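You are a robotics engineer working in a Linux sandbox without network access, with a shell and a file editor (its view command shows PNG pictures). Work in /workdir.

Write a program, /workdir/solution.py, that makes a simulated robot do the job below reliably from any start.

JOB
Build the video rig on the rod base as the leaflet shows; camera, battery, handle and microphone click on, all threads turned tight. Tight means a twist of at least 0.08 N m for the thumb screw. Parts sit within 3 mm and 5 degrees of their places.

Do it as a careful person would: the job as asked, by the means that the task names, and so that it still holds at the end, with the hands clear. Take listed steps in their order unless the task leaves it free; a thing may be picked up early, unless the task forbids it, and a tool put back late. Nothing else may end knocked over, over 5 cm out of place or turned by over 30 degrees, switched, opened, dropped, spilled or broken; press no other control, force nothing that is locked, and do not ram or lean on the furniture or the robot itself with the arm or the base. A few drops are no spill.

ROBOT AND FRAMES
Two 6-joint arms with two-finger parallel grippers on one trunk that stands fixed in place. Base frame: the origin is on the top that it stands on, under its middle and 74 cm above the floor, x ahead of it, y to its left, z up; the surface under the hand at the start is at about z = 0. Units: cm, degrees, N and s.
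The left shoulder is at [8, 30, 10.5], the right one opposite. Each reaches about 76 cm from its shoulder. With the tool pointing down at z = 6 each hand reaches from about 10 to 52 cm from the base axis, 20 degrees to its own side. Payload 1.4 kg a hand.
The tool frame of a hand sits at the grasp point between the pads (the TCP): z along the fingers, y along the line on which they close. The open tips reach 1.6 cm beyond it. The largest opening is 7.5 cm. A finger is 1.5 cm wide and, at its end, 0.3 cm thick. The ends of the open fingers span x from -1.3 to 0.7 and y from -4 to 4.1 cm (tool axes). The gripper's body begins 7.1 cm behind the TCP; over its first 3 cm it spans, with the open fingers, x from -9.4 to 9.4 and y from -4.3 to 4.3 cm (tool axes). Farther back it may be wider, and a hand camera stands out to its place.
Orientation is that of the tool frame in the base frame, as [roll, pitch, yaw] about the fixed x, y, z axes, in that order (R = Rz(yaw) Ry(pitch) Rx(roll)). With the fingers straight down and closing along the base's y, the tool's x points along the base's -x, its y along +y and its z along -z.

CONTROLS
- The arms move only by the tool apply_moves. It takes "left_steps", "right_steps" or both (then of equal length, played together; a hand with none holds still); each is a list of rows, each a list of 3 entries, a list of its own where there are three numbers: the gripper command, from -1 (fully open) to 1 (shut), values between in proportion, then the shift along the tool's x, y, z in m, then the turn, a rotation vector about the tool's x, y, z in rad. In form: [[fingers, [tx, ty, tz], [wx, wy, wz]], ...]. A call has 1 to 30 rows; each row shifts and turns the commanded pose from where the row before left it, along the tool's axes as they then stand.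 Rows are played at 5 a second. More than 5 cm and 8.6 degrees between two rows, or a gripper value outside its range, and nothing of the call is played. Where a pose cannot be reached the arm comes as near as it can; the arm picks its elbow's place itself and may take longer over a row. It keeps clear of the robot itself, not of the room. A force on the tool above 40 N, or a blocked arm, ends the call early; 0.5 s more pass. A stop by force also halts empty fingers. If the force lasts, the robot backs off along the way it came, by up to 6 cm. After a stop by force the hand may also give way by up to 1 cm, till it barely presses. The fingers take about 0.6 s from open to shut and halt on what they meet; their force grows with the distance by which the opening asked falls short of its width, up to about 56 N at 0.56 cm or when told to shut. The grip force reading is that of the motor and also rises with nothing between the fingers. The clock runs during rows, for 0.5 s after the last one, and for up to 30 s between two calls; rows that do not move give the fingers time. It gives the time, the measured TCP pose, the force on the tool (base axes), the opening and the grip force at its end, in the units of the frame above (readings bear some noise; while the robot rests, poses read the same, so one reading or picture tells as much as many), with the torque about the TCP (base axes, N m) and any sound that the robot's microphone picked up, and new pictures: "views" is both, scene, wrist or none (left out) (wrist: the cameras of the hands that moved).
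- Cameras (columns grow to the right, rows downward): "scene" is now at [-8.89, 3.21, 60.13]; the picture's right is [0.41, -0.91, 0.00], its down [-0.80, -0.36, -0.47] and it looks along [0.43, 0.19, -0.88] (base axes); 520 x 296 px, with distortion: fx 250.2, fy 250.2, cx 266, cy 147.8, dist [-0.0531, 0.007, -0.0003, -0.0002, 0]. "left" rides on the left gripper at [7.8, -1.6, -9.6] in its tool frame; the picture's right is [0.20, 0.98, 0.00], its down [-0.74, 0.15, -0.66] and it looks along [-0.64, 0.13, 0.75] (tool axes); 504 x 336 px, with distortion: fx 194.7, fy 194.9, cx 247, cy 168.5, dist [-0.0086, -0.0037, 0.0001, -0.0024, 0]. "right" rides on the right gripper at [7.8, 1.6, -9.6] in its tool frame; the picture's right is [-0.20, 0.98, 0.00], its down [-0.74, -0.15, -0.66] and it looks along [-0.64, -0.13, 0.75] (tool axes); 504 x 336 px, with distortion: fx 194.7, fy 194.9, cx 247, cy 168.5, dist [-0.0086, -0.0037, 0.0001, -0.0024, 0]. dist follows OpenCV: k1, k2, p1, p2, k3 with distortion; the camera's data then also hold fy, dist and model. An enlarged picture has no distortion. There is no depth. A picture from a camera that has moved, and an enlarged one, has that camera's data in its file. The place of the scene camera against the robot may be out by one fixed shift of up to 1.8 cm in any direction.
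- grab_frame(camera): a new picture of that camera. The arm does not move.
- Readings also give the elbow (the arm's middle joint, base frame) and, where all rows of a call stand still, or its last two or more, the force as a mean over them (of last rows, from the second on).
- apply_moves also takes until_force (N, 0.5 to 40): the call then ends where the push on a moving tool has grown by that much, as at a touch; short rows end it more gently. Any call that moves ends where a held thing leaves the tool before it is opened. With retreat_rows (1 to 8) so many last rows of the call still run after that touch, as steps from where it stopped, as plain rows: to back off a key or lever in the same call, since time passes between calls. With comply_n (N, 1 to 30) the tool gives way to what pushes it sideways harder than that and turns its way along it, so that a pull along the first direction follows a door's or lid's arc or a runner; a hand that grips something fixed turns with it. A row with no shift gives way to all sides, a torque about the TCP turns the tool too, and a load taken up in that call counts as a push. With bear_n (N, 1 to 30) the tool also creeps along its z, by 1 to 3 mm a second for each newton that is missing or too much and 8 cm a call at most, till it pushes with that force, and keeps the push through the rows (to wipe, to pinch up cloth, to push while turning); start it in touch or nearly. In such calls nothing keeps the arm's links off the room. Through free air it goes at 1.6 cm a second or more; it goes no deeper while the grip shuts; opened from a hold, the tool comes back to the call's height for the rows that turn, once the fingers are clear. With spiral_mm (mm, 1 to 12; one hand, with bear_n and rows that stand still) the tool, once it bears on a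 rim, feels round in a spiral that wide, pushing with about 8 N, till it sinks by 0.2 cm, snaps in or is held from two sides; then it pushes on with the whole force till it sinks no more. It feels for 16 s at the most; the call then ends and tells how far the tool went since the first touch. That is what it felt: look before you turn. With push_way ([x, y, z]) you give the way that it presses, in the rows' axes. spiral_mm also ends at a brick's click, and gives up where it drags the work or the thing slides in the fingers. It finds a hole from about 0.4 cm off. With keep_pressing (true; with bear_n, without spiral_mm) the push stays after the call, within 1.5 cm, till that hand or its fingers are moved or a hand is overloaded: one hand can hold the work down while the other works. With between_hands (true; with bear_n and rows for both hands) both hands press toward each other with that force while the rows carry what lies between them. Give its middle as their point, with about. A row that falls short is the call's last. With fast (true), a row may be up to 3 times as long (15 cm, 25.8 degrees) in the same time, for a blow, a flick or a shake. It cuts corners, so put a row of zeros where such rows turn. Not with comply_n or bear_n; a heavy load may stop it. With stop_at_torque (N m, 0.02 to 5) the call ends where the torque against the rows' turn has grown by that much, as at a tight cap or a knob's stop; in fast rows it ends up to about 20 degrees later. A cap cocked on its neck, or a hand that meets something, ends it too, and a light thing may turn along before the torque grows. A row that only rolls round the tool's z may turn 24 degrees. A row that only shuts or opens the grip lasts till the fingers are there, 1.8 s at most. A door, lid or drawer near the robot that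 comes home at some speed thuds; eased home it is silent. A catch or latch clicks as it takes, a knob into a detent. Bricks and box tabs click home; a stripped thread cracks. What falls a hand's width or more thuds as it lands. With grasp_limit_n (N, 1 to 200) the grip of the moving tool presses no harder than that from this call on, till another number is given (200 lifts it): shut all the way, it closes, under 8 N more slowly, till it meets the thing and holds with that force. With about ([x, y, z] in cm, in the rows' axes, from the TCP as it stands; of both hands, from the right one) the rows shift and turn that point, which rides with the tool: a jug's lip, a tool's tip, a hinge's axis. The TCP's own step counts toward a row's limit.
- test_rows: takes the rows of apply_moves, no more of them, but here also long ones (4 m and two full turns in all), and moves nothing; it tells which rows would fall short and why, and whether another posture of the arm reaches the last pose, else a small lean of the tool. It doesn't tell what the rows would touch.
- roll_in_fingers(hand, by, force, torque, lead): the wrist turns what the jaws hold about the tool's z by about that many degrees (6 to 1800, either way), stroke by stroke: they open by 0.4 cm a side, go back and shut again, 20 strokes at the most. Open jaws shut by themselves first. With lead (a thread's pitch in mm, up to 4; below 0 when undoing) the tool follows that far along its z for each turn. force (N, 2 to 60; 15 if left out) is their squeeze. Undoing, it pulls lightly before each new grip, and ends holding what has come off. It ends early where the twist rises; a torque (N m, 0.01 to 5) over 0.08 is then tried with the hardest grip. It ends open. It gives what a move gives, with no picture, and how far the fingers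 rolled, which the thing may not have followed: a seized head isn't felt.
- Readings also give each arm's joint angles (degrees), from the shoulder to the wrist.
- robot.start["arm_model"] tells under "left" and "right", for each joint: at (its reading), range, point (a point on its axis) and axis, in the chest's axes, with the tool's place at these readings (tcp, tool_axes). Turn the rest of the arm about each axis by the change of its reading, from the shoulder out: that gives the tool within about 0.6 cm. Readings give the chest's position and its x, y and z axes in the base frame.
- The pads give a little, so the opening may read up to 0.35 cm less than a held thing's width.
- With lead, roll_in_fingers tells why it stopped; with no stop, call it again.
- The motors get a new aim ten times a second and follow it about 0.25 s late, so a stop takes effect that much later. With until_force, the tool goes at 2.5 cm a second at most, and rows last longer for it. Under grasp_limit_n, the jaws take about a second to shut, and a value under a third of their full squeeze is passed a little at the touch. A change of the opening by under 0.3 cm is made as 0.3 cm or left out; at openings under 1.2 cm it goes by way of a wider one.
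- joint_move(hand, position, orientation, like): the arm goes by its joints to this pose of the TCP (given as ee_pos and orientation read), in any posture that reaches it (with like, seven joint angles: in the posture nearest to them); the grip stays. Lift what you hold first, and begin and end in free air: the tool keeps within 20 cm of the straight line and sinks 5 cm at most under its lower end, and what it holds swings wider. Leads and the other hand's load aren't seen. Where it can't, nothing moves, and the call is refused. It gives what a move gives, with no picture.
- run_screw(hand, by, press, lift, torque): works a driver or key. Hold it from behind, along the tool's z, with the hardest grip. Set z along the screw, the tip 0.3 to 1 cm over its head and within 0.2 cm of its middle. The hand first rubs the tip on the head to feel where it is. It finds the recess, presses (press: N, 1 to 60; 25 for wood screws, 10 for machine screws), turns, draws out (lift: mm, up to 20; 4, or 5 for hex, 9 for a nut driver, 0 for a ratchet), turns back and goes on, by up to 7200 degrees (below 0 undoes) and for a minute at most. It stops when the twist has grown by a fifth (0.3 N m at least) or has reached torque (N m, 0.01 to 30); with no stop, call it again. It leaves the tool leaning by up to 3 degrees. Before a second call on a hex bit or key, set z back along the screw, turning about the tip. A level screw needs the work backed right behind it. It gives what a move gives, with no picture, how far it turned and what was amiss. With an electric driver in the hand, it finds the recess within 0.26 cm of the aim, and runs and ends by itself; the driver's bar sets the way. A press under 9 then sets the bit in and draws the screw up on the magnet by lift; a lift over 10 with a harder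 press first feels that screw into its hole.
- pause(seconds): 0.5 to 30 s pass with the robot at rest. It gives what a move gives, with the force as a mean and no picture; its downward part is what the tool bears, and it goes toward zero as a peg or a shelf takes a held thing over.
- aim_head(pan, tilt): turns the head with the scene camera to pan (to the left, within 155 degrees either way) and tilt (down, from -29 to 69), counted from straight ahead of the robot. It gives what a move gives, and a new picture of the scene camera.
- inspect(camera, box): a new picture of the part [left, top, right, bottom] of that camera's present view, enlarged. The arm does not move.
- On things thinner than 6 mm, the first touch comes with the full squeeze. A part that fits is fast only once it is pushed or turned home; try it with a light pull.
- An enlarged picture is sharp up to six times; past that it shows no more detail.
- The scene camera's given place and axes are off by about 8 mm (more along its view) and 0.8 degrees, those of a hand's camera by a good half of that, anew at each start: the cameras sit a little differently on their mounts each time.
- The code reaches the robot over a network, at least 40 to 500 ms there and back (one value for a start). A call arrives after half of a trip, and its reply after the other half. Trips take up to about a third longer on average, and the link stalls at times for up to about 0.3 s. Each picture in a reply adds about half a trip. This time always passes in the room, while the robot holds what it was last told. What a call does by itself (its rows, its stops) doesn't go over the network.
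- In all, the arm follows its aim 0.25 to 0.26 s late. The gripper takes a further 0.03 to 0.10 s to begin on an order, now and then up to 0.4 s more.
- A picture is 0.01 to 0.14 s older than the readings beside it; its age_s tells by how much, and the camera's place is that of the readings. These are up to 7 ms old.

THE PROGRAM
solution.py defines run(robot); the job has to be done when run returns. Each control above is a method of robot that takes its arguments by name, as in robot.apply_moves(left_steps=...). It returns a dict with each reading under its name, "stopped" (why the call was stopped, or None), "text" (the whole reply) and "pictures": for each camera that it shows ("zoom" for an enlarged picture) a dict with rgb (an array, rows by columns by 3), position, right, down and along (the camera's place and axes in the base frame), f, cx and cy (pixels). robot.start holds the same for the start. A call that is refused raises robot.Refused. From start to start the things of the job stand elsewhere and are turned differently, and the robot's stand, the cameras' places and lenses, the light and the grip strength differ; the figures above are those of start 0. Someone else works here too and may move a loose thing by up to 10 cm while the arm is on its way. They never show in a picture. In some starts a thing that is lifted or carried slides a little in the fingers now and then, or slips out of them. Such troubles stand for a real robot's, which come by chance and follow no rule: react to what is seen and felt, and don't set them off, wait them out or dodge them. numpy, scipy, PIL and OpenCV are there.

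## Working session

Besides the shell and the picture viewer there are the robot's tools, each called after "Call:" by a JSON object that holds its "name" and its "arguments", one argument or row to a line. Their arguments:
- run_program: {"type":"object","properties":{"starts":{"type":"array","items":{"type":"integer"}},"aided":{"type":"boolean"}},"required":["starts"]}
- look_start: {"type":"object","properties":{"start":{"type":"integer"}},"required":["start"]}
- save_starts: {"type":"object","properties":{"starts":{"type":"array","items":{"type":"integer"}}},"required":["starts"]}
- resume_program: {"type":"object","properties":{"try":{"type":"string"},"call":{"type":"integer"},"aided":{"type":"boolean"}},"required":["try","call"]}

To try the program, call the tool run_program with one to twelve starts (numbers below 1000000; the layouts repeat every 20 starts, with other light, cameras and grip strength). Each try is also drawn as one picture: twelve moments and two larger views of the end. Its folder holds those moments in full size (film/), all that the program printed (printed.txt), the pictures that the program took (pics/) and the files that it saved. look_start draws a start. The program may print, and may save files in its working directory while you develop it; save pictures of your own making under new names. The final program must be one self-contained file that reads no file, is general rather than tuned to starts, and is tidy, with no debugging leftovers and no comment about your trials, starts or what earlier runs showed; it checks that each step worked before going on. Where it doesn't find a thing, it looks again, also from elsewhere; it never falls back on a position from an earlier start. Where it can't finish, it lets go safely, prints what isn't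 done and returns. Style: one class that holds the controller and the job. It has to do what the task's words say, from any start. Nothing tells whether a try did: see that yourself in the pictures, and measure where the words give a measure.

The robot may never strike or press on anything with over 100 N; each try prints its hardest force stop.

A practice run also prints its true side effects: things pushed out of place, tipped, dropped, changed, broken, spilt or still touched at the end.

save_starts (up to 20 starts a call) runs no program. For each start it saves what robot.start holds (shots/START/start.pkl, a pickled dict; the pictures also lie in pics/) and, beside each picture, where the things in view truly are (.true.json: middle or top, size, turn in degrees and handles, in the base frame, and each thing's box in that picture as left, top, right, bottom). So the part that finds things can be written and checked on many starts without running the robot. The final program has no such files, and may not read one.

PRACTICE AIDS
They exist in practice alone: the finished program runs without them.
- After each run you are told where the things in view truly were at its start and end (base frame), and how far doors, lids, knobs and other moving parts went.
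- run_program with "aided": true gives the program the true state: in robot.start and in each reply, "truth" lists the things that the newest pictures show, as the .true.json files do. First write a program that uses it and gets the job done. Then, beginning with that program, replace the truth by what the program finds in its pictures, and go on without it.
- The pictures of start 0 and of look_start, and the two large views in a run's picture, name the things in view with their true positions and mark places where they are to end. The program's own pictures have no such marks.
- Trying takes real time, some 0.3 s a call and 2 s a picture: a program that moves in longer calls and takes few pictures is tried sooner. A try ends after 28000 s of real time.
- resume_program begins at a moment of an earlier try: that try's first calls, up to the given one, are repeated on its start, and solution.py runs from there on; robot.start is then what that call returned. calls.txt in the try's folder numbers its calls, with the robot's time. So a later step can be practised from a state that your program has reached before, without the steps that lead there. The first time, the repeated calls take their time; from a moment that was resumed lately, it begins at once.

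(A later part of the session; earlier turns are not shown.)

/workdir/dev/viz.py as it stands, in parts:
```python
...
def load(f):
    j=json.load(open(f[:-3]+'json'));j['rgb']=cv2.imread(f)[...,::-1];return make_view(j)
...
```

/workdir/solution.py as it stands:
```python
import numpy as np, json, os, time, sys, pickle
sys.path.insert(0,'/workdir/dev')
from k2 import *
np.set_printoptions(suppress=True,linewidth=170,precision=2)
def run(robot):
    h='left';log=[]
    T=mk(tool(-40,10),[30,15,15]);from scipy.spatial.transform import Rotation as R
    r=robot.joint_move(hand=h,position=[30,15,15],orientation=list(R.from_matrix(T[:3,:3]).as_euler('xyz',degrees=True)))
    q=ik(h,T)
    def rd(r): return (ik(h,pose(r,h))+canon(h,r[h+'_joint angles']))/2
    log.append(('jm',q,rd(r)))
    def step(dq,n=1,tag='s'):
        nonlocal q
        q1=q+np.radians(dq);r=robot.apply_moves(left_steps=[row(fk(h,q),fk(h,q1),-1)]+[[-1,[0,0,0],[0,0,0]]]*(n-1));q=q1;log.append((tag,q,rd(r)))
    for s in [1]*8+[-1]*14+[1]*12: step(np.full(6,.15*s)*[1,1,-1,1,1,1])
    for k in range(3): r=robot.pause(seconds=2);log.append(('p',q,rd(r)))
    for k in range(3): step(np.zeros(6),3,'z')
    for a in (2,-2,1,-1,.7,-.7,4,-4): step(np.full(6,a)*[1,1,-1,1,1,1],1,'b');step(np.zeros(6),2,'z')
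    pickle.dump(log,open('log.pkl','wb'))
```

```bash
cd /workdir; cat src/b_arm.py src/c_parts.py; cat dev/build.py
```

```text
# ---------------------------------------------------------------- the robot's build

HANDS = ("left", "right")
SIDE = {"left": 1, "right": -1}
UPPER_ARM, FOREARM, WRIST_LINK, FOREARM_BEND = 26.4, 25.23, 7.4, np.radians(13.77)
WRIST_TO_TCP = np.array([4.4, 0, 16.6])
LOWER = np.radians([-143, -83, 24, -83, -83, -113])
UPPER = np.radians([143, 113, 168, 83, 83, 113])
FRICTION_LAG = np.radians([0.28, 0.25, 0.25, 0.22, 0.2, 0.15])
BACKLASH = np.radians([0.13, 0, 0, 0, 0, 0])
SAG_PER_NEWTON_METRE = np.radians([0, 0.06, 0.06, 0.4, 0.45, 0])
LINK_WEIGHTS = np.array([12.8, 9.8, 4.4, 3.9, 5.4])
WIDEST = 7.5

# Sections of a finger: z, then x of its back and front, then y of its inner and outer face.
FINGER = np.array([(1.6, -0.24, 0.59, 0, 0.21), (0.3, -1.46, 0.77, -0.03, 0.38), (-1.2, -2.72, 0.76, 0.04, 0.63),
                   (-4, -5, 0.81, 0.16, 1.74), (-5.5, -10, 0.8, 0.3, 2.4)])


def parked(hand):
    return np.radians([120 * SIDE[hand], 25, 65, 55, 0, 0])


def skeleton(hand, joints):
    """A point on each joint's axis, the axes, and the tool's pose, in the robot's base frame."""
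    swing, shoulder, elbow, pitch, yaw, roll = np.moveaxis(joints, -1, 0)
    plane = turn(2, swing)
    points = [np.broadcast_to([6, 30 * SIDE[hand], 10.5], plane.shape[:-1])]
    points.append(points[0] + 2 * plane[..., 0])
    for length, slope in ((UPPER_ARM, shoulder), (FOREARM, shoulder + elbow - FOREARM_BEND),
                          (WRIST_LINK, shoulder + elbow + pitch)):
        link = plane @ turn(1, slope)
        points.append(points[-1] + length * link[..., 2])
    axes = link @ turn(0, yaw) @ turn(2, roll)
    directions = [plane[..., 2]] + 3 * [plane[..., 1]] + [link[..., 0], axes[..., 2]]
    return np.stack(points + points[-1:], -2), np.stack(directions, -2), frame(points[-1] + axes @ WRIST_TO_TCP, axes)


def solve_arm(hand, tool):
    """Joint angles for tool poses in the robot's base frame."""
    axes = tool[..., :3, :3]
    wrist = tool[..., :3, 3] - axes @ WRIST_TO_TCP - [6, 30 * SIDE[hand], 10.5]
    swing = np.arctan2(wrist[..., 1], wrist[..., 0])
    rest = turn(2, -swing) @ axes
    slope = (np.arctan2(rest[..., 0, 2], rest[..., 2, 2]) + 0.5) % (2 * np.pi) - 0.5
    out = np.hypot(wrist[..., 0], wrist[..., 1]) - 2 - WRIST_LINK * np.sin(slope)
    up = wrist[..., 2] - WRIST_LINK * np.cos(slope)
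    bend = np.arccos(np.clip((out ** 2 + up ** 2 - UPPER_ARM ** 2 - FOREARM ** 2) / (2 * UPPER_ARM * FOREARM), -1, 1))
    shoulder = np.arctan2(out, up) - np.arctan2(FOREARM * np.sin(bend), UPPER_ARM + FOREARM * np.cos(bend))
    elbow = bend + FOREARM_BEND
    return np.stack([swing, shoulder, elbow, slope - shoulder - elbow, -np.arcsin(np.clip(rest[..., 1, 2], -1, 1)),
                     np.arctan2(rest[..., 1, 0], rest[..., 1, 1])], -1)


def leeway(joints):
    """Degrees left to the nearest joint limit."""
    return np.degrees(np.minimum(joints - LOWER, UPPER - joints).min(-1))


def sag(hand, joints):
    """How far the links hang below the motors' readings under their own weight."""
    points, directions, tool = skeleton(hand, joints)
    middles = np.concatenate([(points[..., 1:4, :] + points[..., 2:5, :]) / 2,
                              carry(tool, np.array([(-4.4, 0, -11.6), (-3.4, 0, -6.6)]))], -2)
    levers = middles[..., None, :, :] - points[..., None, :]
    torques = np.sum(np.cross(levers, -Z) * directions[..., None, :], -1) * np.triu(np.ones((6, 5)), -1)
    return torques @ LINK_WEIGHTS / 100 * SAG_PER_NEWTON_METRE


def fingers_shape(opening):
    """The two fingers as the hand's camera sees them: outlines only."""
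    sections = [corners(row[1:3], row[3:] + opening / 2, row[0]) for row in FINGER[:4]]
    solids = [solid(np.vstack(pair) * [1, side, 1], "dark") for side in (1, -1) for pair in zip(sections, sections[1:])]
    for part in solids:
        part.edges = [edge[:4] + (False, 0.0) for edge in part.edges if edge[0][2] != edge[1][2] or edge[0][2] > 1.5]
    return shape(solids, 0.1)


def gripper_balls():
    """Balls that fill the shut gripper: middle, radius, and the shift along y for each cm of opening."""
    balls = []
    for z in (1.47, 1.1, 0.65, 0.1, -0.6, -1.4, -2.3, -3.3, -4.5, -5.7):
        back, front, inner, outer = (np.interp(-z, -FINGER[:, 0], FINGER[:, k]) for k in range(1, 5))
        radius = (outer - inner) / 2 + 0.02
        back -= np.interp(z, (-4.5, -3.3, 1.5), (0.6, 0.8, 0.0))
        for x in np.linspace(back + radius, front - radius, int((front - back) / (0.35 + 1.3 * radius)) + 2):
            balls += [(x, side * (inner + radius), z, radius, side / 2) for side in (1, -1)]
    balls += [(x, y, -7.1, 1.6, 0) for x in (-8.2, -5.6, -3, -0.4) for y in (-3.1, 0, 3.1)]
    balls += [(-4.4, 0, z, 3.4, 0) for z in (-10.5, -13.5, -16.6)]
    return np.array(balls + [(0.5, 0, -11, 1.4, 0), (3, 0, -11, 1.4, 0), (5.5, 0, -11, 1.6, 0)])


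GRIPPER = gripper_balls()


def hand_balls(hand, opening):
    """Middles and radii of the balls of a hand with its camera, in the tool's frame."""
    middles = GRIPPER[:, :3] + np.multiply.outer(opening, GRIPPER[:, 4])[..., None] * Y
    lens = np.broadcast_to([8.3, -1.7 * SIDE[hand], -10.3], middles.shape[:-2] + (1, 3))
    return np.concatenate([middles, lens], -2), np.r_[GRIPPER[:, 3], 2.1]


def arm_balls(hand, joints):
    """Middles and radii of the balls of an arm, from the shoulder out, and the tool's pose."""
    points, directions, tool = skeleton(hand, joints)
    links = [points[..., k, None, :] + np.outer(shares, np.ones(3)) * np.diff(points, axis=-2)[..., k, None, :]
             for k, shares in ((1, np.arange(7) / 7), (2, np.arange(7) / 7), (3, (0, 0.5)))]
    motor = points[..., 4:5, :] - np.array([[4.5], [7.3]]) * directions[..., 4:5, :]
    radii = np.r_[5.5, [4.3] * 6, 5.2, 4.5, [3.4] * 5, 4.2, 4.0, 3.9, 3.9]
    return np.concatenate(links + [motor], -2), radii, tool


def stand_shape():
    """The post of the head and the feet of the arms."""
    solids = [drum(2, [(0, 6), (70, 6)], "dark", (-2, 0, 0))]
    for side in (1, -1):
        solids += [box((1.5, 10.5), both(10.5, 30 * side), (0, 2.2), "dark"),
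                   drum(2, [(0, 5.5), (10, 5.5)], "dark", (6, 30 * side, 0))]
    return shape(solids, 5)


# ---------------------------------------------------------------- the rig

# The world's frame lies on the table under the middle of the rod base, with y toward the rig's front.
# Each part is modelled the way it stands on the finished rig.
BOARD = ((-10, 20.85), (-35.42, 48.42), (0, 0.8))
SCREW_BLOCKS = [(13, 1, 2.13), (13, 6.5, 2.13)]
MICROPHONE_BLOCK = (16, -10.5, 1.5)
SLIDE_RACK = {"green filter": (13, 15.2, 1.1), "orange filter": (13, 20.8, 1.1)}


def floor_height(spots):
    (near, far), (right, left), (_, top) = BOARD
    return top * ((np.abs(spots[..., 0] - (near + far) / 2) < (far - near) / 2 + 0.5)
                  & (np.abs(spots[..., 1] - (left + right) / 2) < (left - right) / 2 + 0.5))


def window(xs, y, zs):
    return corners(xs, y, zs)[[0, 1, 3, 2]]


def bench_shape():
    """The rod base and the work board with its holders."""
    rings = []
    for half, ys in ((1.75, (-1.25, 5.25)), (1.85, (-7.65, -4.55))):
        rings.append((rectangle(both(half), ys, 4.8), Z))
        sunk = rectangle(both(half), ys, 4.25)
        for a, b in zip(sunk, np.roll(sunk, -1, 0)):
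            inset = 0.5 * unit(b - a)
            rings.append((np.array([a + inset, b - inset]), unit(sunk.mean(0) - (a + b) / 2)))
    for x in (-3, 3):
        rings += [(circle((x, 7.4, 4.8), 0.26, 2, 12), Z), (circle((x, 9, 3), 0.78, 1), Y)]
    x, y, top = MICROPHONE_BLOCK
    solids = [box(both(4.6), both(9), (0.8, 4.8), "dark", 0, rings), box(*BOARD, "board"),
              box(both(5.8), (-8.5, 8), (0.8, 1.15), "dark", 0.15), box((8.8, 17.2), (13, 23), (0.8, 2.93), "dark", 0.1),
              box(both(1.6, x), both(2, y), (0.8, top), "dark", 0.08, [(rectangle(both(0.85, x), both(0.9, y), top), Z)])]
    solids += [box(both(1.2, x), both(1.2, y), (0.8, top), "dark", 0.08, [(circle((x, y, top), 0.34, 2, 12), Z)])
               for x, y, top in SCREW_BLOCKS]
    return shape(solids + [box((2.77, 10), both(0.39, y), (0.8, 1.9), "dark", 0.15) for y in (33, 43)])


def keep_out_shape():
    """The room around the leaflet and the leads."""
    leaflet = np.vstack([corners((25.5, 50), (-20, 34), (0, 1)), corners((40, 50), (-20, 34), 28)])
    return shape([solid(leaflet, "white"), box((-8, 30), (-50, -38.5), (0, 1.2), "white"),
                  box((-8, 30), (52.5, 61), (0, 1.2), "white")], 5)


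def pinches(middle, closing, width, cost=0.0, depths=(0.9, 0.1)):
    """Grasps across a width from all round: the tool's poses in the part's frame, widths and costs."""
    first = unit(np.cross(closing, Y if abs(closing[1]) < 0.9 else X))
    out = []
    for angle, flip, depth in itertools.product(np.radians(np.arange(0, 360, 7.5)), (1, -1), depths):
        ahead = np.cos(angle) * first + np.sin(angle) * np.cross(closing, first)
        axes = np.c_[np.cross(flip * closing, ahead), flip * closing, ahead]
        out.append((frame(np.array(middle) - depth * ahead, axes), width, cost + 0.5 * depth))
    return out


def round_pinches(middle, width, cost=0.0):
    """Grasps across a barrel that lies along y, coming at it from the side."""
    every = [grasp for angle in np.radians(np.arange(0, 180, 15))
             for grasp in pinches(middle, turn(1, angle) @ X, width, cost, (0.9,))]
    return [grasp for grasp in every if np.isclose(abs(grasp[0][1, 2]), np.sin(np.radians([0, 15, 30, 45]))).any()]


def kind_of_part(solids, key, rests, falls, grasps, spin=(2, 1)):
    """A kind of part: its shape, the solid to look for, the ways it lies, its grasps and its symmetry."""
    model = shape(solids)
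    poses, widths, costs = (np.array(column) for column in zip(*grasps))
    middles, radii = hand_balls("left", widths + 0.3)
    free = np.ones(len(poses), bool)
    for back in (0, 1, 2.5):
        points = carry(poses[free] @ frame((0, 0, -back)), middles[free])
        room = gaps(model, points.reshape(-1, 3), np.tile(radii, len(points)), 0.1)
        free[free] = room.reshape(len(points), -1).min(1) > 0
    axis, count = spin
    return SimpleNamespace(model=model, key=key, rests=rests, falls=falls, grasps=poses[free], widths=widths[free],
                           costs=costs[free], spins=frame(axes=turn(axis, np.arange(count) * 2 * np.pi / count)),
                           hull=np.vstack([thinned(model.skin, 50).at, model.points[ConvexHull(model.points).vertices][::2]]))


def rod_kind():
    solids = [drum(1, [(-7, 0.63), (-6.88, 0.75), (6.88, 0.75), (7, 0.63)], "steel")]
    grasps = [grasp for y, cost in ((0, 0.3), (1.5, 0), (-1.5, 0), (3, 0.5), (-3, 0.5))
              for grasp in pinches((0, y, 0), X, 1.5, cost, (1.0,))]
    return kind_of_part(solids, 0, [-Z], [], grasps, (2, 2))


def screw_kind():
    solids = [drum(2, [(0.23, 0.9), (0.29, 0.96), (1.34, 0.96), (1.4, 0.9)], "red"),
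              drum(2, [(-0.34, 0.48), (0.23, 0.48)], "red"), drum(2, [(-1.3, 0.23), (-0.34, 0.23)], "steel")]
    return kind_of_part(solids, 0, [X], [unit(X - 0.42 * Z), Z], pinches((0, 0, 0.85), Y, 1.9, 0, (1.0,)), (2, 24))


def support_kind():
    rings = [(circle((x, 0.9 * y, 1.3), 0.79, 1), y * Y) for x in (-3, 3) for y in (-1, 1)]
    solids = [box(both(4.3), both(0.9), (0, 2.6), "red", 0.12, rings), box(both(1.38), both(0.59), (2.4, 4), "black", 0.15)]
    grasps = pinches((0, 0, 1.7), Y, 1.8, 0, (0.7,)) + pinches((0, 0, 3.3), X, 2.76, 2, (1.0,))
    return kind_of_part(solids, 0, [-Z], [Y, X], grasps, (2, 2))


def hood_kind():
    bores = [(circle((x, 0, 1.3), 0.8, 1), -Y) for x in (-3, 3)]
    slots = [(rectangle(both(3.62), both(0.39, y), 9.85), Z) for y in (0.87, 2.67)]
    flare = np.vstack([corners(both(4.08), 3.53, (2.63, 9.7)), corners(both(5.34), 6.34, (2.24, 10.41))])
    solids = [box(both(4.3), (0, 4.2), (0, 2.6), "dark", 0.05, bores),
              box(both(4.08), (0, 3.53), (2.6, 9.85), "black", 0, slots + [(window(both(2.85), 0, (3.6, 9.07)), -Y)]),
              solid(flare, "black")]
    grasps = [grasp for grasp in pinches((0, 3.17, 9.9), Y, 6.34, 0, (0.1,)) if grasp[0][2, 2] < -0.6]
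    return kind_of_part(solids, 1, [-Z], [-Y, Y, X, -X], grasps)


def filter_kind(colour):
    rings = [(window(both(2.93), 0.3 * y, (0.55, 6.45)), y * Y) for y in (-1, 1)]
    solids = [box(both(3.5), both(0.3), (0, 7), colour, 0.05, rings), box(both(1.5), both(0.3), (6.8, 9.4), colour, 0.05)]
    grasps = pinches((0, 0, 8.5), Y, 0.6, 0, (0.6,)) + pinches((0, 0, 8.5), X, 3, 1, (0.6,))
    return kind_of_part(solids, 1, [-Z], [Y], [grasp for grasp in grasps if grasp[0][2, 2] < 0.1], (2, 2))


def camera_kind():
    vents = [(window(2.8, both(0.115, y), (4.8, 6)), X) for y in np.arange(-2.935, -0.9, 0.5)]
    solids = [box(both(2.8), both(3.6), (0, 6.6), "white", 0.5, vents)]
    solids += [drum(1, [(a, 2.4), (b, 2.4)], colour, (0, 0, 3.35))
               for a, b, colour in ((3.6, 9.98, "black"), (9.98, 10.57, "orange"), (10.57, 11.3, "black"))]
    solids += [foot(1.72, (-2.02, 4.4), 0, "dark"), box(both(2.08), (-3.61, -3.5), (2, 5.77), "dark"),
               box(both(1.58), both(2.2), (6.6, 7.18), "dark", 0.08, [(rectangle(both(0.96), both(1.68), 7.18), Z)])]
    grasps = round_pinches((0, 4.9, 3.35), 4.8, 1.5) + round_pinches((0, 6, 3.35), 4.8, 2.2)
    return kind_of_part(solids, 1, [-X, -Z], [X], grasps + pinches((0, 2.2, 4.2), X, 5.6, 0, (0.1,)))


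def battery_kind():
    solids = [box(both(2.6), both(2), (0, 7), "blue", 0.4), foot(1.8, both(1.52), 0, "dark", 0.6, 0.25)]
    grasps = [grasp for z, cost in ((3.5, 0), (5.3, 0.3)) for closing, width in ((X, 5.2), (Y, 4))
              for grasp in pinches((0, 0, z), closing, width, cost)]
    return kind_of_part(solids, 0, [X, Y, -Z], [Z], grasps, (2, 2))


def handle_kind():
    solids = [box(both(1.19), both(4.8), (2.8, 4.8), "brown", 0.6), box(both(1.3), both(2), (0, 0.41), "dark", 0.08),
              box(both(0.76), both(0.91), (0.3, 2.9), "dark", 0.15), foot(0.9, both(1.6), 0, "dark", 0.6, 0.25),
              box(both(1.18), both(1.28), (4.75, 5.4), "dark", 0.08, [(rectangle(both(0.85), both(0.87), 5.4), Z)])]
    grasps = pinches((0, 0, 3.8), X, 2.38)
    for y in (-3, 3):
        grasps += pinches((0, y, 3.8), Z, 2, 1.5, (0.9, 0.4)) + pinches((0, y, 3.8), X, 2.38, 1, (0.6,))
    return kind_of_part(solids, 0, [X, -Z], [Z], grasps, (2, 2))


def microphone_kind():
    axis = (0, 0, 2.47)
    solids = [drum(1, [(-5.26, 0.98), (0.09, 0.98)], "black", axis),
              drum(1, [(0.09, 0.98), (0.43, 1.35), (3.47, 1.35), (3.97, 0.84)], "foam", axis),
              box(both(0.6), both(1.1), (0.39, 1.48), "red", 0.15), box(both(1.02), both(1.11), (0, 0.36), "dark", 0.08),
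              foot(0.81, both(0.87), 0, "dark", 0.6, 0.23)]
    grasps = round_pinches((0, -1.2, 2.47), 1.96) + round_pinches((0, -2.6, 2.47), 1.96, 0.6)
    return kind_of_part(solids, 1, [X, -X], [-Z, Z], grasps)


# The leaflet's steps in order: the part's kind, what carries it, its place on that, and the way it comes in from.
STEPS = {
    "far rod": ("rod", "bench", (3, 10.5, 3), 5.5 * Y),
    "near rod": ("rod", "bench", (-3, 10.5, 3), 5.5 * Y),
    "far thumb screw": ("screw", "bench", (3, 7.4, 5.14), 1.0 * Z),
    "near thumb screw": ("screw", "bench", (-3, 7.4, 5.14), 1.0 * Z),
    "lens support": ("support", "bench", (0, 11.4, 1.7), 7.0 * Y),
    "camera": ("camera", "bench", (0, 0.8, 4.8), 0.6 * Z),
    "hood": ("hood", "bench", (0, 13.7, 1.7), 3.8 * Y),
    "green filter": ("green", "hood", (0, 0.87, 2.85), 7.0 * Z),
    "orange filter": ("orange", "hood", (0, 2.67, 2.85), 7.0 * Z),
    "battery": ("battery", "bench", (0, -6.1, 4.8), 0.6 * Z),
    "handle": ("handle", "camera", (0, 0, 7.18), 0.6 * Z),
    "microphone": ("microphone", "handle", (0, 0, 5.4), 0.6 * Z),
}


def kinds_of_parts():
    return {"rod": rod_kind(), "screw": screw_kind(), "support": support_kind(), "camera": camera_kind(),
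            "hood": hood_kind(), "green": filter_kind("green"), "orange": filter_kind("orange"),
            "battery": battery_kind(), "handle": handle_kind(), "microphone": microphone_kind()}
import sys,glob
s=''.join(open(f).read() for f in sorted(glob.glob('/workdir/src/[a-z]_*.py')))
open('/workdir/dev/core.py','w').write(s)
if sys.argv[1:]==['final']: open('/workdir/solution.py','w').write(s)
elif sys.argv[1:]: open('/workdir/solution.py','w').write(s+'\n\n'+open('/workdir/dev/hooks.py').read()+'\n'+open('/workdir/dev/'+sys.argv[1]).read())
```

```bash
cd /workdir; cat dev/k2.py; cat solution.py | head -120; ls runs; ls runs/021_start*/; cat dev/viz.py; cat dev/boot2.py
```

```text
import numpy as np
from scipy.spatial.transform import Rotation as Rot
def rot(axis,a):
    a=np.asarray(a,float);c,s=np.cos(a),np.sin(a)
    i,j=(axis+1)%3,(axis+2)%3
    R=np.zeros(a.shape+(3,3));R[...,axis,axis]=1;R[...,i,i]=c;R[...,j,j]=c;R[...,i,j]=-s;R[...,j,i]=s
    return R
BASE={'left':np.array([6,30,10.5]),'right':np.array([6,-30,10.5])}
L1,L2,L3,BEND=26.4,25.23,7.4,np.radians(13.77);TOOL=np.array([4.4,0,16.6])
def canon(h,j):
    j=np.radians(j);s=-1 if h=='left' else 1
    return np.array([s*j[0],j[1],j[3],j[4],s*(j[5]-np.pi/2),s*j[6]])
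def fk(h,q):
    q=np.asarray(q);a,b,c,d,e,f=np.moveaxis(q,-1,0)
    r=2+L1*np.sin(b)+L2*np.sin(b+c-BEND)+L3*np.sin(b+c+d)
    z=L1*np.cos(b)+L2*np.cos(b+c-BEND)+L3*np.cos(b+c+d)
    R=rot(2,a)@rot(1,b+c+d)@rot(0,e)@rot(2,f)
    T=np.zeros(q.shape[:-1]+(4,4));T[...,3,3]=1;T[...,:3,:3]=R
    T[...,:3,3]=BASE[h]+np.stack([r*np.cos(a),r*np.sin(a),z],-1)+R@TOOL
    return T
def ik(h,T):
    R=T[...,:3,:3];W=T[...,:3,3]-R@TOOL-BASE[h]
    a=np.arctan2(W[...,1],W[...,0]);M=rot(2,-a)@R
    e=-np.arcsin(np.clip(M[...,1,2],-1,1));s=np.arctan2(M[...,0,2],M[...,2,2]);f=np.arctan2(M[...,1,0],M[...,1,1])
    s=np.where(s<-np.pi/2+1,s+2*np.pi,s)
    r=np.hypot(W[...,0],W[...,1])-2-L3*np.sin(s);z=W[...,2]-L3*np.cos(s)
    k=np.arccos(np.clip((r*r+z*z-L1*L1-L2*L2)/(2*L1*L2),-1,1))
    b=np.arctan2(r,z)-np.arctan2(L2*np.sin(k),L1+L2*np.cos(k))
    return np.stack([a,b,k+BEND,s-b-k-BEND,e,f],-1)
def pose(r,h):
    T=np.eye(4);T[:3,:3]=Rot.from_euler('xyz',r[h+'_orientation'],degrees=True).as_matrix();T[:3,3]=r[h+'_ee_pos'];return T
def row(A,B,g):
    D=np.linalg.inv(A)@B
    return [g,list(D[:3,3]/100),list(Rot.from_matrix(D[:3,:3]).as_rotvec())]
LO=np.radians([-148,-88,2,-88,-88,-118]);HI=np.radians([148,118,175,88,88,118])
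def ok(h,T,m=4):
    q=ik(h,T);return np.all((q>LO+np.radians(m))&(q<HI-np.radians(m)),-1)&(q[...,2]>np.radians(25))
def tool(yaw,lean=0,side=0):
    return rot(2,np.radians(yaw))@rot(1,np.radians(180-lean))@rot(0,np.radians(side))
def mk(R,p):
    T=np.eye(4);T[:3,:3]=R;T[:3,3]=p;return T
def proj(c,p):
    d=np.array(p)-c['position']; z=d@c['along']
    x,y=d@c['right']/z,d@c['down']/z
    r2=x*x+y*y; k=1+c['dist'][0]*r2+c['dist'][1]*r2*r2 if 'dist' in c else 1
    return c['cx']+c['f']*x*k, c['cy']+c['f']*y*k
def goq(robot,h,q0,q1,g=-1):
    n=int(np.abs(q1-q0).max()/np.radians(3))+1
    Ts=fk(h,np.linspace(q0,q1,n+1));rows=[row(a,b,g) for a,b in zip(Ts[:-1],Ts[1:])]
    for i in range(0,n,30): r=robot.apply_moves(**{h+'_steps':rows[i:i+30]})
    return r
import numpy as np, json, os, time, sys, pickle
sys.path.insert(0,'/workdir/dev')
from k2 import *
np.set_printoptions(suppress=True,linewidth=170,precision=2)
def run(robot):
    h='left';log=[]
    T=mk(tool(-40,10),[30,15,15]);from scipy.spatial.transform import Rotation as R
    r=robot.joint_move(hand=h,position=[30,15,15],orientation=list(R.from_matrix(T[:3,:3]).as_euler('xyz',degrees=True)))
    q=ik(h,T)
    def rd(r): return (ik(h,pose(r,h))+canon(h,r[h+'_joint angles']))/2
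    log.append(('jm',q,rd(r)))
    def step(dq,n=1,tag='s'):
        nonlocal q
        q1=q+np.radians(dq);r=robot.apply_moves(left_steps=[row(fk(h,q),fk(h,q1),-1)]+[[-1,[0,0,0],[0,0,0]]]*(n-1));q=q1;log.append((tag,q,rd(r)))
    for s in [1]*8+[-1]*14+[1]*12: step(np.full(6,.15*s)*[1,1,-1,1,1,1])
    for k in range(3): r=robot.pause(seconds=2);log.append(('p',q,rd(r)))
    for k in range(3): step(np.zeros(6),3,'z')
    for a in (2,-2,1,-1,.7,-.7,4,-4): step(np.full(6,a)*[1,1,-1,1,1,1],1,'b');step(np.zeros(6),2,'z')
    pickle.dump(log,open('log.pkl','wb'))
002_start1
003_start0
004_start0
005_start0
006_start0
007_start1
007_start19
007_start7
007_start9
008_start0
009_start0
010_start0
011_start0
012_start14
013_start10
014_start14
015_start1
015_start9
016_start0
016_start1
016_start2
016_start3
016_start4
016_start5
016_start6
016_start7
016_start8
016_start9
017_start0
018_start2
019_start1
019_start3
019_start4
019_start5
019_start6
019_start8
019_start9
020_start26
020_start4
021_start4
calls.txt
film
film.png
log.pkl
pics
printed.txt
solution.py
from geo import *
import json
def load(f):
    j=json.load(open(f[:-3]+'json'));j['rgb']=cv2.imread(f)[...,::-1];return make_view(j)
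def draw(view,items,scale=2,gamma=.7,crop=False,label=''):
    im=np.uint8(255*(view.image.clip(0,255)/255)**gamma)
    im=cv2.resize(im,None,fx=scale,fy=scale,interpolation=cv2.INTER_CUBIC)[...,::-1].copy()
    allp=[]
    for it in items:
        if isinstance(it,tuple): pc=pieces_in_view(view,it[0],it[1],None,1500);px=pc.pixel;f=np.full(len(px),-1)
        elif it is None: continue
        else: px=project(view,carry(it.pose,it.pieces.at));f=it.found
        allp.append(px)
        for p,k in zip(px,f):
            c=(255,255,0) if k<0 else (0,255,0) if k>.5 else (255,0,255)
            cv2.circle(im,tuple(np.int32(((p+.5)*scale-.5)*8)),8,c,-1,cv2.LINE_AA,3)
    if crop and allp and len(np.vstack(allp)):
        p=np.vstack(allp)*scale;a=np.maximum(p.min(0)-20,0).astype(int);b=(p.max(0)+20).astype(int);im=im[a[1]:b[1],a[0]:b[0]].copy()
    cv2.putText(im,label,(2,14),0,.5,(255,0,0),1,cv2.LINE_AA)
    return im
def sheet(ims,out,cols,size=None):
    if size:
        ims=[cv2.resize(i,None,fx=(s:=min(size[0]/i.shape[1],size[1]/i.shape[0])),fy=s,interpolation=cv2.INTER_AREA if s<1 else cv2.INTER_CUBIC) for i in ims]
    w=max(i.shape[1] for i in ims);h=max(i.shape[0] for i in ims);rows=(len(ims)+cols-1)//cols
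    M=np.zeros((h*rows,w*cols,3),np.uint8)
    for k,i in enumerate(ims): M[k//cols*h:k//cols*h+i.shape[0],k%cols*w:k%cols*w+i.shape[1]]=i
    cv2.imwrite(out,M)
from fit import *
def floor(s): return np.where((s[:,0]>-10.5)&(s[:,0]<21.5)&(s[:,1]>-36)&(s[:,1]<49),.8,0.)
def boardcol(v,cam):
    p=carry(cam,corners(np.arange(-9,21,2),np.arange(-34,48,2),.8));px=project(v,p);px=px[in_picture(v,px)].astype(int)
    return np.median(v.image[px[:,1],px[:,0]],0)
def refine(v,cam,M,k,c,r=3,n=10):
    g=np.arange(-r,r+.1,.3);res=[]
    for s,P in guesses(v,inverse(cam),M,SIGN[k],RESTS[k],corners(g,g,0)[:,:2]+c[:2],floor,n):
        t=track(v,M,cam@P,about_middle(M,P,[.3,.3,.1],[6,6,7]),rng)
        if t: t.col=colour_match(v,M,t.pose);t.score=t.support*t.col**2;t.s0=s;res.append(t)
    return sorted(res,key=lambda t:-t.score)
if __name__=='__main__':
    MS={k:build(k,PAR[k]) for k in PAR};db=pickle.load(open('db.pkl','rb'));bc={}
    for D in scene_data(): bc[D['id']]=boardcol(make_view(D['tiles'][0]),[d for d in db if d['id']==D['id']][0]['cam'])
    for d in db:
        if sys.argv[1:] and d['kind'] not in sys.argv[1:]: continue
        v=make_view(d['pic']);v.board=d['board']=bc[d['id']];k=d['kind']
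        res=refine(v,d['cam'],MS[k],k,np.array(d['t']['centre'])-d['b'],5 if k in('camera','hood','mic') else 2.5)
        if not res: print('none',d['id'],k);continue
        d.update(pose=inverse(d['cam'])@res[0].pose,share=res[0].share,col=res[0].col)
    pickle.dump(db,open('/workdir/dev/db.pkl','wb'))
    for k in sys.argv[1:] or MS: print(k,*[f"{d['share']:.2f}/{d.get('col',0):.2f}/{np.linalg.norm(carry(d['pose'],MS[k].middle[None])[0]+d['b']-d['t']['centre']):.1f}" for d in db if d['kind']==k])
```

View /workdir/start0/pics/000_scene.png

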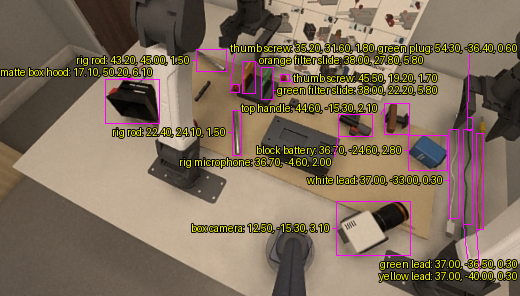

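```bash
cd /workdir; ls pics | head -80; ls runs/019_start3/ runs/019_start3/pics | head -30; cat runs/021_start4/calls.txt | head; python3 - <<'E'
import pickle
s=pickle.load(open('/workdir/shots/3/start.pkl','rb'))
print(s.keys())
print(s['text'] if 'text' in s else '')
import json
for t in json.load(open([f for f in __import__('glob').glob('/workdir/shots/3/pics/*scene*.true.json')][0])): print(t)
E
```

```text
runs/019_start3/:
calls.txt
film
film.png
log.pkl
pics
printed.txt
solution.py

runs/019_start3/pics:
000_left.json
000_left.png
000_right.json
000_right.png
000_scene.json
000_scene.png
009_scene.json
009_scene.png
010_zoom.json
010_zoom.png
011_zoom.json
011_zoom.png
012_zoom.json
012_zoom.png
013_zoom.json
013_zoom.png
014_zoom.json
014_zoom.png
015_zoom.json
015_zoom.png
1 1.1 s joint_move
2 1.9 s apply_moves
3 2.7 s apply_moves
4 3.5 s apply_moves
5 4.3 s apply_moves
6 5.1 s apply_moves
7 5.9 s apply_moves
8 6.7 s apply_moves
9 7.5 s apply_moves
10 8.2 s apply_moves
dict_keys(['stopped', 'text', 't', 'left_ee_pos', 'left_orientation', 'left_contact_force', 'left_wrist_torque', 'left_grip_width', 'left_grip_force', 'left_joint angles', 'left_elbow', 'right_ee_pos', 'right_orientation', 'right_contact_force', 'right_wrist_torque', 'right_grip_width', 'right_grip_force', 'right_joint angles', 'right_elbow', 'chest position', 'chest axes', 'head pan, tilt', 'pictures', 'arm_model'])
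t: 0.0
left_ee_pos: [39.75, 29.69, 11.9]
left_orientation: [-179.8, -0.7, -180.0]
left_contact_force: [0.6, 0.5, -0.6]
left_wrist_torque: [0.01, -0.01, 0.01]
left_grip_width: 7.52
left_grip_force: 0.1
left_joint angles: [0.4, 25.3, 0.0, 75.1, 80.4, 89.8, 0.4]
left_elbow: [19.3, 29.91, 34.39]
right_ee_pos: [39.73, -29.62, 12.21]
right_orientation: [179.7, -1.3, 180.0]
right_contact_force: [-0.4, -0.2, 0.0]
right_wrist_torque: [-0.01, 0.02, 0.01]
right_grip_width: 7.52
right_grip_force: 0.0
right_joint angles: [0.4, 25.9, 0.0, 73.6, 81.8, 89.7, 0.4]
right_elbow: [19.5, -29.89, 34.22]
chest position: [0.01, -0.0, 10.49]
chest axes: [[1.0, 0.0, 0.0], [0.0, 1.0, 0.0], [0.0, 0.0, 1.0]]
head pan, tilt: [3.3, 59.4]
time_s
things
```

```bash
cd /workdir; ls pics | head; python3 - <<'E'
import json,glob,pickle
for t in json.load(open(glob.glob('/workdir/shots/3/pics/*scene*.true.json')[0]))['things']: print(t)
s=pickle.load(open('/workdir/shots/3/start.pkl','rb'))
print({k:v for k,v in s['pictures']['scene'].items() if k!='rgb'})
E
cat runs/019_start3/solution.py; ls /tmp/*.png | head -50
```

```text
{'name': 'rig rod', 'centre': [21.8, 20.7, 1.5], 'size': [14.0, 1.5, 1.5], 'yaw': 101.0, 'tilt': 0, 'foot_top_z': [0.8, 2.3], 'box': [183, 151, 230, 161]}
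{'name': 'rig rod', 'centre': [47.3, 27.5, 1.5], 'size': [14.0, 1.5, 1.5], 'yaw': 5.0, 'tilt': 0, 'foot_top_z': [0.8, 2.3], 'box': [198, 80, 207, 111]}
{'name': 'lens support', 'centre': [31.9, 8.6, 2.8], 'size': [1.8, 8.6, 4.0], 'yaw': 10.0, 'tilt': 0, 'foot_top_z': [0.8, 4.8], 'box': [235, 123, 262, 136]}
{'name': 'matte box hood', 'centre': [23.4, 38.4, 6.1], 'size': [6.4, 10.8, 10.6], 'yaw': -102.0, 'tilt': 0, 'foot_top_z': [0.8, 11.4], 'box': [144, 121, 169, 160]}
{'name': 'orange filter slide', 'centre': [43.0, 12.8, 5.8], 'size': [0.6, 7.0, 9.4], 'yaw': -90.0, 'tilt': 0, 'foot_top_z': [1.1, 10.5], 'box': [236, 83, 242, 111]}
{'name': 'green filter slide', 'centre': [43.0, 7.2, 5.8], 'size': [0.6, 7.0, 9.4], 'yaw': -90.0, 'tilt': 0, 'foot_top_z': [1.1, 10.5], 'box': [253, 84, 258, 111]}
{'name': 'thumb screw', 'centre': [46.4, 19.4, 1.8], 'size': [1.9, 1.9, 2.8], 'yaw': -55.0, 'tilt': 90, 'foot_top_z': [0.6, 2.9], 'box': [219, 93, 225, 100]}
{'name': 'thumb screw', 'centre': [51.1, -5.5, 1.3], 'size': [1.9, 1.9, 2.8], 'yaw': -3.0, 'tilt': 105, 'foot_top_z': [-0.1, 2.6], 'box': [289, 87, 294, 94]}
{'name': 'box camera', 'centre': [21.6, -31.7, 3.6], 'size': [15.0, 5.6, 7.8], 'yaw': 103.0, 'tilt': 90, 'foot_top_z': [0.8, 6.4], 'box': [352, 149, 407, 180]}
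{'name': 'block battery', 'centre': [43.8, -32.0, 2.8], 'size': [4.0, 5.2, 7.6], 'yaw': -136.0, 'tilt': 90, 'foot_top_z': [0.8, 4.8], 'box': [354, 96, 382, 118]}
{'name': 'top handle', 'centre': [45.5, -40.9, 2.1], 'size': [9.6, 2.6, 6.0], 'yaw': -160.0, 'tilt': 91, 'foot_top_z': [0.7, 3.4], 'box': [377, 95, 401, 119]}
{'name': 'rig microphone', 'centre': [41.9, -18.4, 2.2], 'size': [9.2, 2.7, 4.4], 'yaw': 28.0, 'tilt': 77, 'foot_top_z': [0.1, 4.3], 'box': [322, 97, 341, 121]}
{'name': 'blue lead', 'centre': [42.0, 46.0, 0.3], 'corners': [[27.1, 46.0, 0.6], [27.1, 46.0, 0.6], [56.9, 46.0, 0.6], [56.9, 46.0, 0.6]], 'top_z': 0.6, 'box': [146, 83, 162, 121]}
{'name': 'white lead', 'centre': [42.0, -48.0, 0.3], 'corners': [[27.1, -48.0, 0.6], [27.1, -48.0, 0.6], [56.9, -48.0, 0.6], [56.9, -48.0, 0.6]], 'top_z': 0.6, 'box': [399, 90, 416, 132]}
{'name': 'red lead', 'centre': [42.0, 50.0, 0.3], 'corners': [[27.1, 50.0, 0.6], [27.1, 50.0, 0.6], [56.9, 50.0, 0.6], [56.9, 50.0, 0.6]], 'top_z': 0.6, 'box': [142, 78, 154, 108]}
{'name': 'green lead', 'centre': [42.0, -51.5, 0.3], 'corners': [[27.1, -51.4, 0.6], [27.1, -51.4, 0.6], [56.9, -51.4, 0.6], [56.9, -51.4, 0.6]], 'top_z': 0.6, 'box': [407, 88, 419, 121]}
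{'position': array([-7.84,  0.48, 60.47]), 'right': array([ 0.0583, -0.9983,  0.    ]), 'down': array([-0.8597, -0.0502, -0.5084]), 'along': array([ 0.5075,  0.0296, -0.8611]), 'f': 212.2, 'cx': 266.0, 'cy': 147.8, 'fy': 212.2, 'dist': array([-0.0531,  0.007 , -0.0003, -0.0002,  0.    ]), 'model': 'radial', 'age_s': 0.127}
import numpy as np, json, os, time, sys, pickle
sys.path.insert(0,'/workdir/dev')
from k2 import *
def run(robot):
    r=robot.start
    for h,s in (('left',1),('right',-1)):
        q0=canon(h,r[h+'_joint angles'])
        q1=np.radians([0,10,70,65,0,0]);q2=np.radians([s*120,25,65,55,0,0])
        goq(robot,h,ik(h,pose(r,h)),q1);r=goq(robot,h,q1,q2)
    r=robot.aim_head(pan=0,tilt=55)
    c=r['pictures']['scene']
    T=r['truth']; log=[]
    b=[t for t in T if 'orange' in t['name']][0]['centre'];b=np.array([b[0]-13,b[1]-20.8,0])
    def zoom(p,w):
        u,v=proj(c,p);h=w*296/520
        u=np.clip(u,w,519-w);v=np.clip(v,h,295-h)
        return robot.inspect(camera='scene',box=[int(u-w),int(v-h),int(u+w),int(v+h)])['pictures']['zoom']
    tiles=[zoom(b+[3,y,2],128) for y in (-14,26)]+[zoom(b+[3,0,3],56)]
    for t in T:
        if any(k in t['name'] for k in ('lead','plug','board','green','base','leaf')): continue
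        log.append(dict(t=t,zoom=zoom(t['centre'],44 if max(t['size'])<10 else 56)))
    pickle.dump(dict(b=b,full=c,tiles=tiles,log=log,truth=T),open('log.pkl','wb'))
/tmp/f_battery.png
/tmp/f_bench.png
/tmp/f_camera.png
/tmp/f_handle.png
/tmp/f_hood.png
/tmp/f_mic.png
/tmp/f_rod.png
/tmp/f_screw.png
/tmp/f_slide.png
/tmp/f_support.png
/tmp/grip.png
/tmp/m.png
/tmp/m2.png
```

View /workdir/runs/019_start3/pics/009_scene.png

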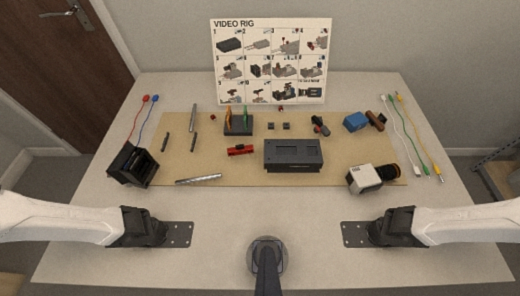

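```bash
cd /workdir; python3 - <<'E'
import pickle,numpy as np,json,glob
np.set_printoptions(suppress=True,precision=3)
D=pickle.load(open('runs/019_start3/log.pkl','rb'))
for p in [D['full'],D['tiles'][0],D['log'][0]['zoom']]:
    print({k:v for k,v in p.items() if k!='rgb'},p['rgb'].shape)
for f in sorted(glob.glob('runs/020_start4/pics/*.json'))[:8]:
    print(f,open(f).read()[:420].replace('\n','').replace('  ',''))
E
cat runs/020_start4/printed.txt | head -20; cat dev/t9.py | head -40
```

```text
{'position': array([-7.17,  0.01, 61.12]), 'right': array([ 0.001, -1.   ,  0.   ]), 'down': array([-0.82 , -0.001, -0.572]), 'along': array([ 0.572,  0.001, -0.82 ]), 'f': 212.2, 'cx': 266.0, 'cy': 147.8, 'fy': 212.2, 'dist': array([-0.053,  0.007, -0.   , -0.   ,  0.   ]), 'model': 'radial', 'age_s': 0.135} (296, 520, 3)
{'position': array([-7.17,  0.01, 61.12]), 'right': array([ 0.001, -1.   ,  0.   ]), 'down': array([-0.82 , -0.001, -0.573]), 'along': array([ 0.573,  0.001, -0.82 ]), 'f': 408.4, 'cx': 126.0, 'cy': 142.8, 'age_s': 0.133} (295, 520, 3)
{'position': array([-7.17,  0.01, 61.12]), 'right': array([ 0.001, -1.   ,  0.   ]), 'down': array([-0.82 , -0.001, -0.573]), 'along': array([ 0.573,  0.001, -0.82 ]), 'f': 960.7, 'cx': 569.5, 'cy': -3.8, 'age_s': 0.136} (295, 520, 3)
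runs/020_start4/pics/000_left.json {"position": [31.98, 28.19, 21.47], "right": [-0.1963, 0.9806, 0.0008], "down": [0.7485, 0.1493, 0.6462], "along": [0.6335, 0.1274, -0.7631], "f": 194.7, "cx": 247.0, "cy": 168.5, "fy": 194.9, "dist": [-0.0086, -0.0037, 0.0001, -0.0024, 0], "model": "radial", "age_s": 0.024}
runs/020_start4/pics/000_right.json {"position": [32.11, -28.1, 22.13], "right": [0.2033, 0.9791, 0.0003], "down": [0.7529, -0.1565, 0.6392], "along": [0.6259, -0.1297, -0.769], "f": 194.7, "cx": 247.0, "cy": 168.5, "fy": 194.9, "dist": [-0.0086, -0.0037, 0.0001, -0.0024, 0], "model": "radial", "age_s": 0.04}
runs/020_start4/pics/000_scene.json {"position": [-8.08, 2.9, 60.71], "right": [0.3434, -0.9392, 0.0], "down": [-0.7946, -0.2905, -0.5332], "along": [0.5007, 0.1831, -0.846], "f": 220.9, "cx": 266.0, "cy": 147.8, "fy": 221.0, "dist": [-0.0531, 0.007, -0.0003, -0.0002, 0], "model": "radial", "age_s": 0.048}
runs/020_start4/pics/012_left.json {"position": [20.85, 20.05, 26.3], "right": [0.7816, 0.1391, 0.608], "down": [-0.3941, -0.6455, 0.6543], "along": [0.4836, -0.751, -0.4497], "f": 194.7, "cx": 247.0, "cy": 168.5, "fy": 194.9, "dist": [-0.0086, -0.0037, 0.0001, -0.0024, 0], "model": "radial", "age_s": 0.05}
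runs/020_start4/pics/013_left.json {"position": [17.32, 13.47, 21.82], "right": [0.5078, 0.7885, -0.3469], "down": [0.493, 0.0642, 0.8676], "along": [0.7064, -0.6117, -0.3562], "f": 194.7, "cx": 247.0, "cy": 168.5, "fy": 194.9, "dist": [-0.0086, -0.0037, 0.0001, -0.0024, 0], "model": "radial", "age_s": 0.021}
runs/020_start4/pics/015_left.json {"position": [25.4, 7.09, 22.87], "right": [-0.0868, 0.861, -0.5011], "down": [0.854, 0.3233, 0.4075], "along": [0.5129, -0.3926, -0.7634], "f": 194.7, "cx": 247.0, "cy": 168.5, "fy": 194.9, "dist": [-0.0086, -0.0037, 0.0001, -0.0024, 0], "model": "radial", "age_s": 0.026}
runs/020_start4/pics/016_left.json {"position": [17.15, 23.64, 22.24], "right": [0.7323, 0.6764, 0.0781], "down": [0.1091, -0.2297, 0.9671], "along": [0.6721, -0.6998, -0.2421], "f": 194.7, "cx": 247.0, "cy": 168.5, "fy": 194.9, "dist": [-0.0086, -0.0037, 0.0001, -0.0024, 0], "model": "radial", "age_s": 0.029}
runs/020_start4/pics/018_left.json {"position": [16.31, 0.13, 20.53], "right": [-0.4482, 0.7407, -0.5005], "down": [0.245, 0.6402, 0.7281], "along": [0.8597, 0.2037, -0.4684], "f": 194.7, "cx": 247.0, "cy": 168.5, "fy": 194.9, "dist": [-0.0086, -0.0037, 0.0001, -0.0024, 0], "model": "radial", "age_s": 0.043}
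from fit import *
import k2
from scipy.optimize import least_squares
np.set_printoptions(suppress=True,linewidth=170,precision=2)
out=pickle.load(open('arm.pkl','rb'))
def axes(h,q):
    a,b,c,d,e,f=q;Rz=k2.rot(2,a);P=[k2.BASE[h]];r=2;z=0
    for L,t in ((0,0),(k2.L1,b),(k2.L2,b+c-k2.BEND),(k2.L3,b+c+d)):
        r+=L*np.sin(t);z+=L*np.cos(t);P.append(k2.BASE[h]+Rz@[r,0,z])
    T=k2.fk(h,q);P.append(P[-1]);W=[Z,Rz@Y,Rz@Y,Rz@Y,Rz@k2.rot(1,b+c+d)@X,T[:3,2]]
    return np.array(P),np.array(W),T
def torque(h,q):
    P,W,T=axes(h,q);m=[((P[1]+P[2])/2,1.3,1),((P[2]+P[3])/2,1.0,2),((P[3]+P[4])/2,.45,3),(P[4]+5*T[:3,2],.4,4),(P[4]+T[:3,:3]@[1.,0,10],.55,5)]
    return np.array([sum(np.cross(p-P[j],[0,0,-9.81*w])@W[j] for p,w,k in m if k>=j) for j in range(6)])/100
for s in (4,26):
  for h in ('left','right'):
    O=[o for o in out if o['s']==s and o['h']==h]
    C=from_twist(np.array([to_twist(inverse(o['T'])@o['given']) for o in O]).mean(0))
    for o in O: o['q']=k2.ik(h,o['given']@inverse(C));o['tau']=torque(h,o['q']);o['C']=C
    if __name__=='__main__' and s==4:
      for o in O[:17]: print(np.degrees(o['q']).round(0),np.degrees(k2.ik(h,o['true']@inverse(C))-o['q']),o['tau'],np.degrees(o['q']-o['qc']).round(1))
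      print()
```

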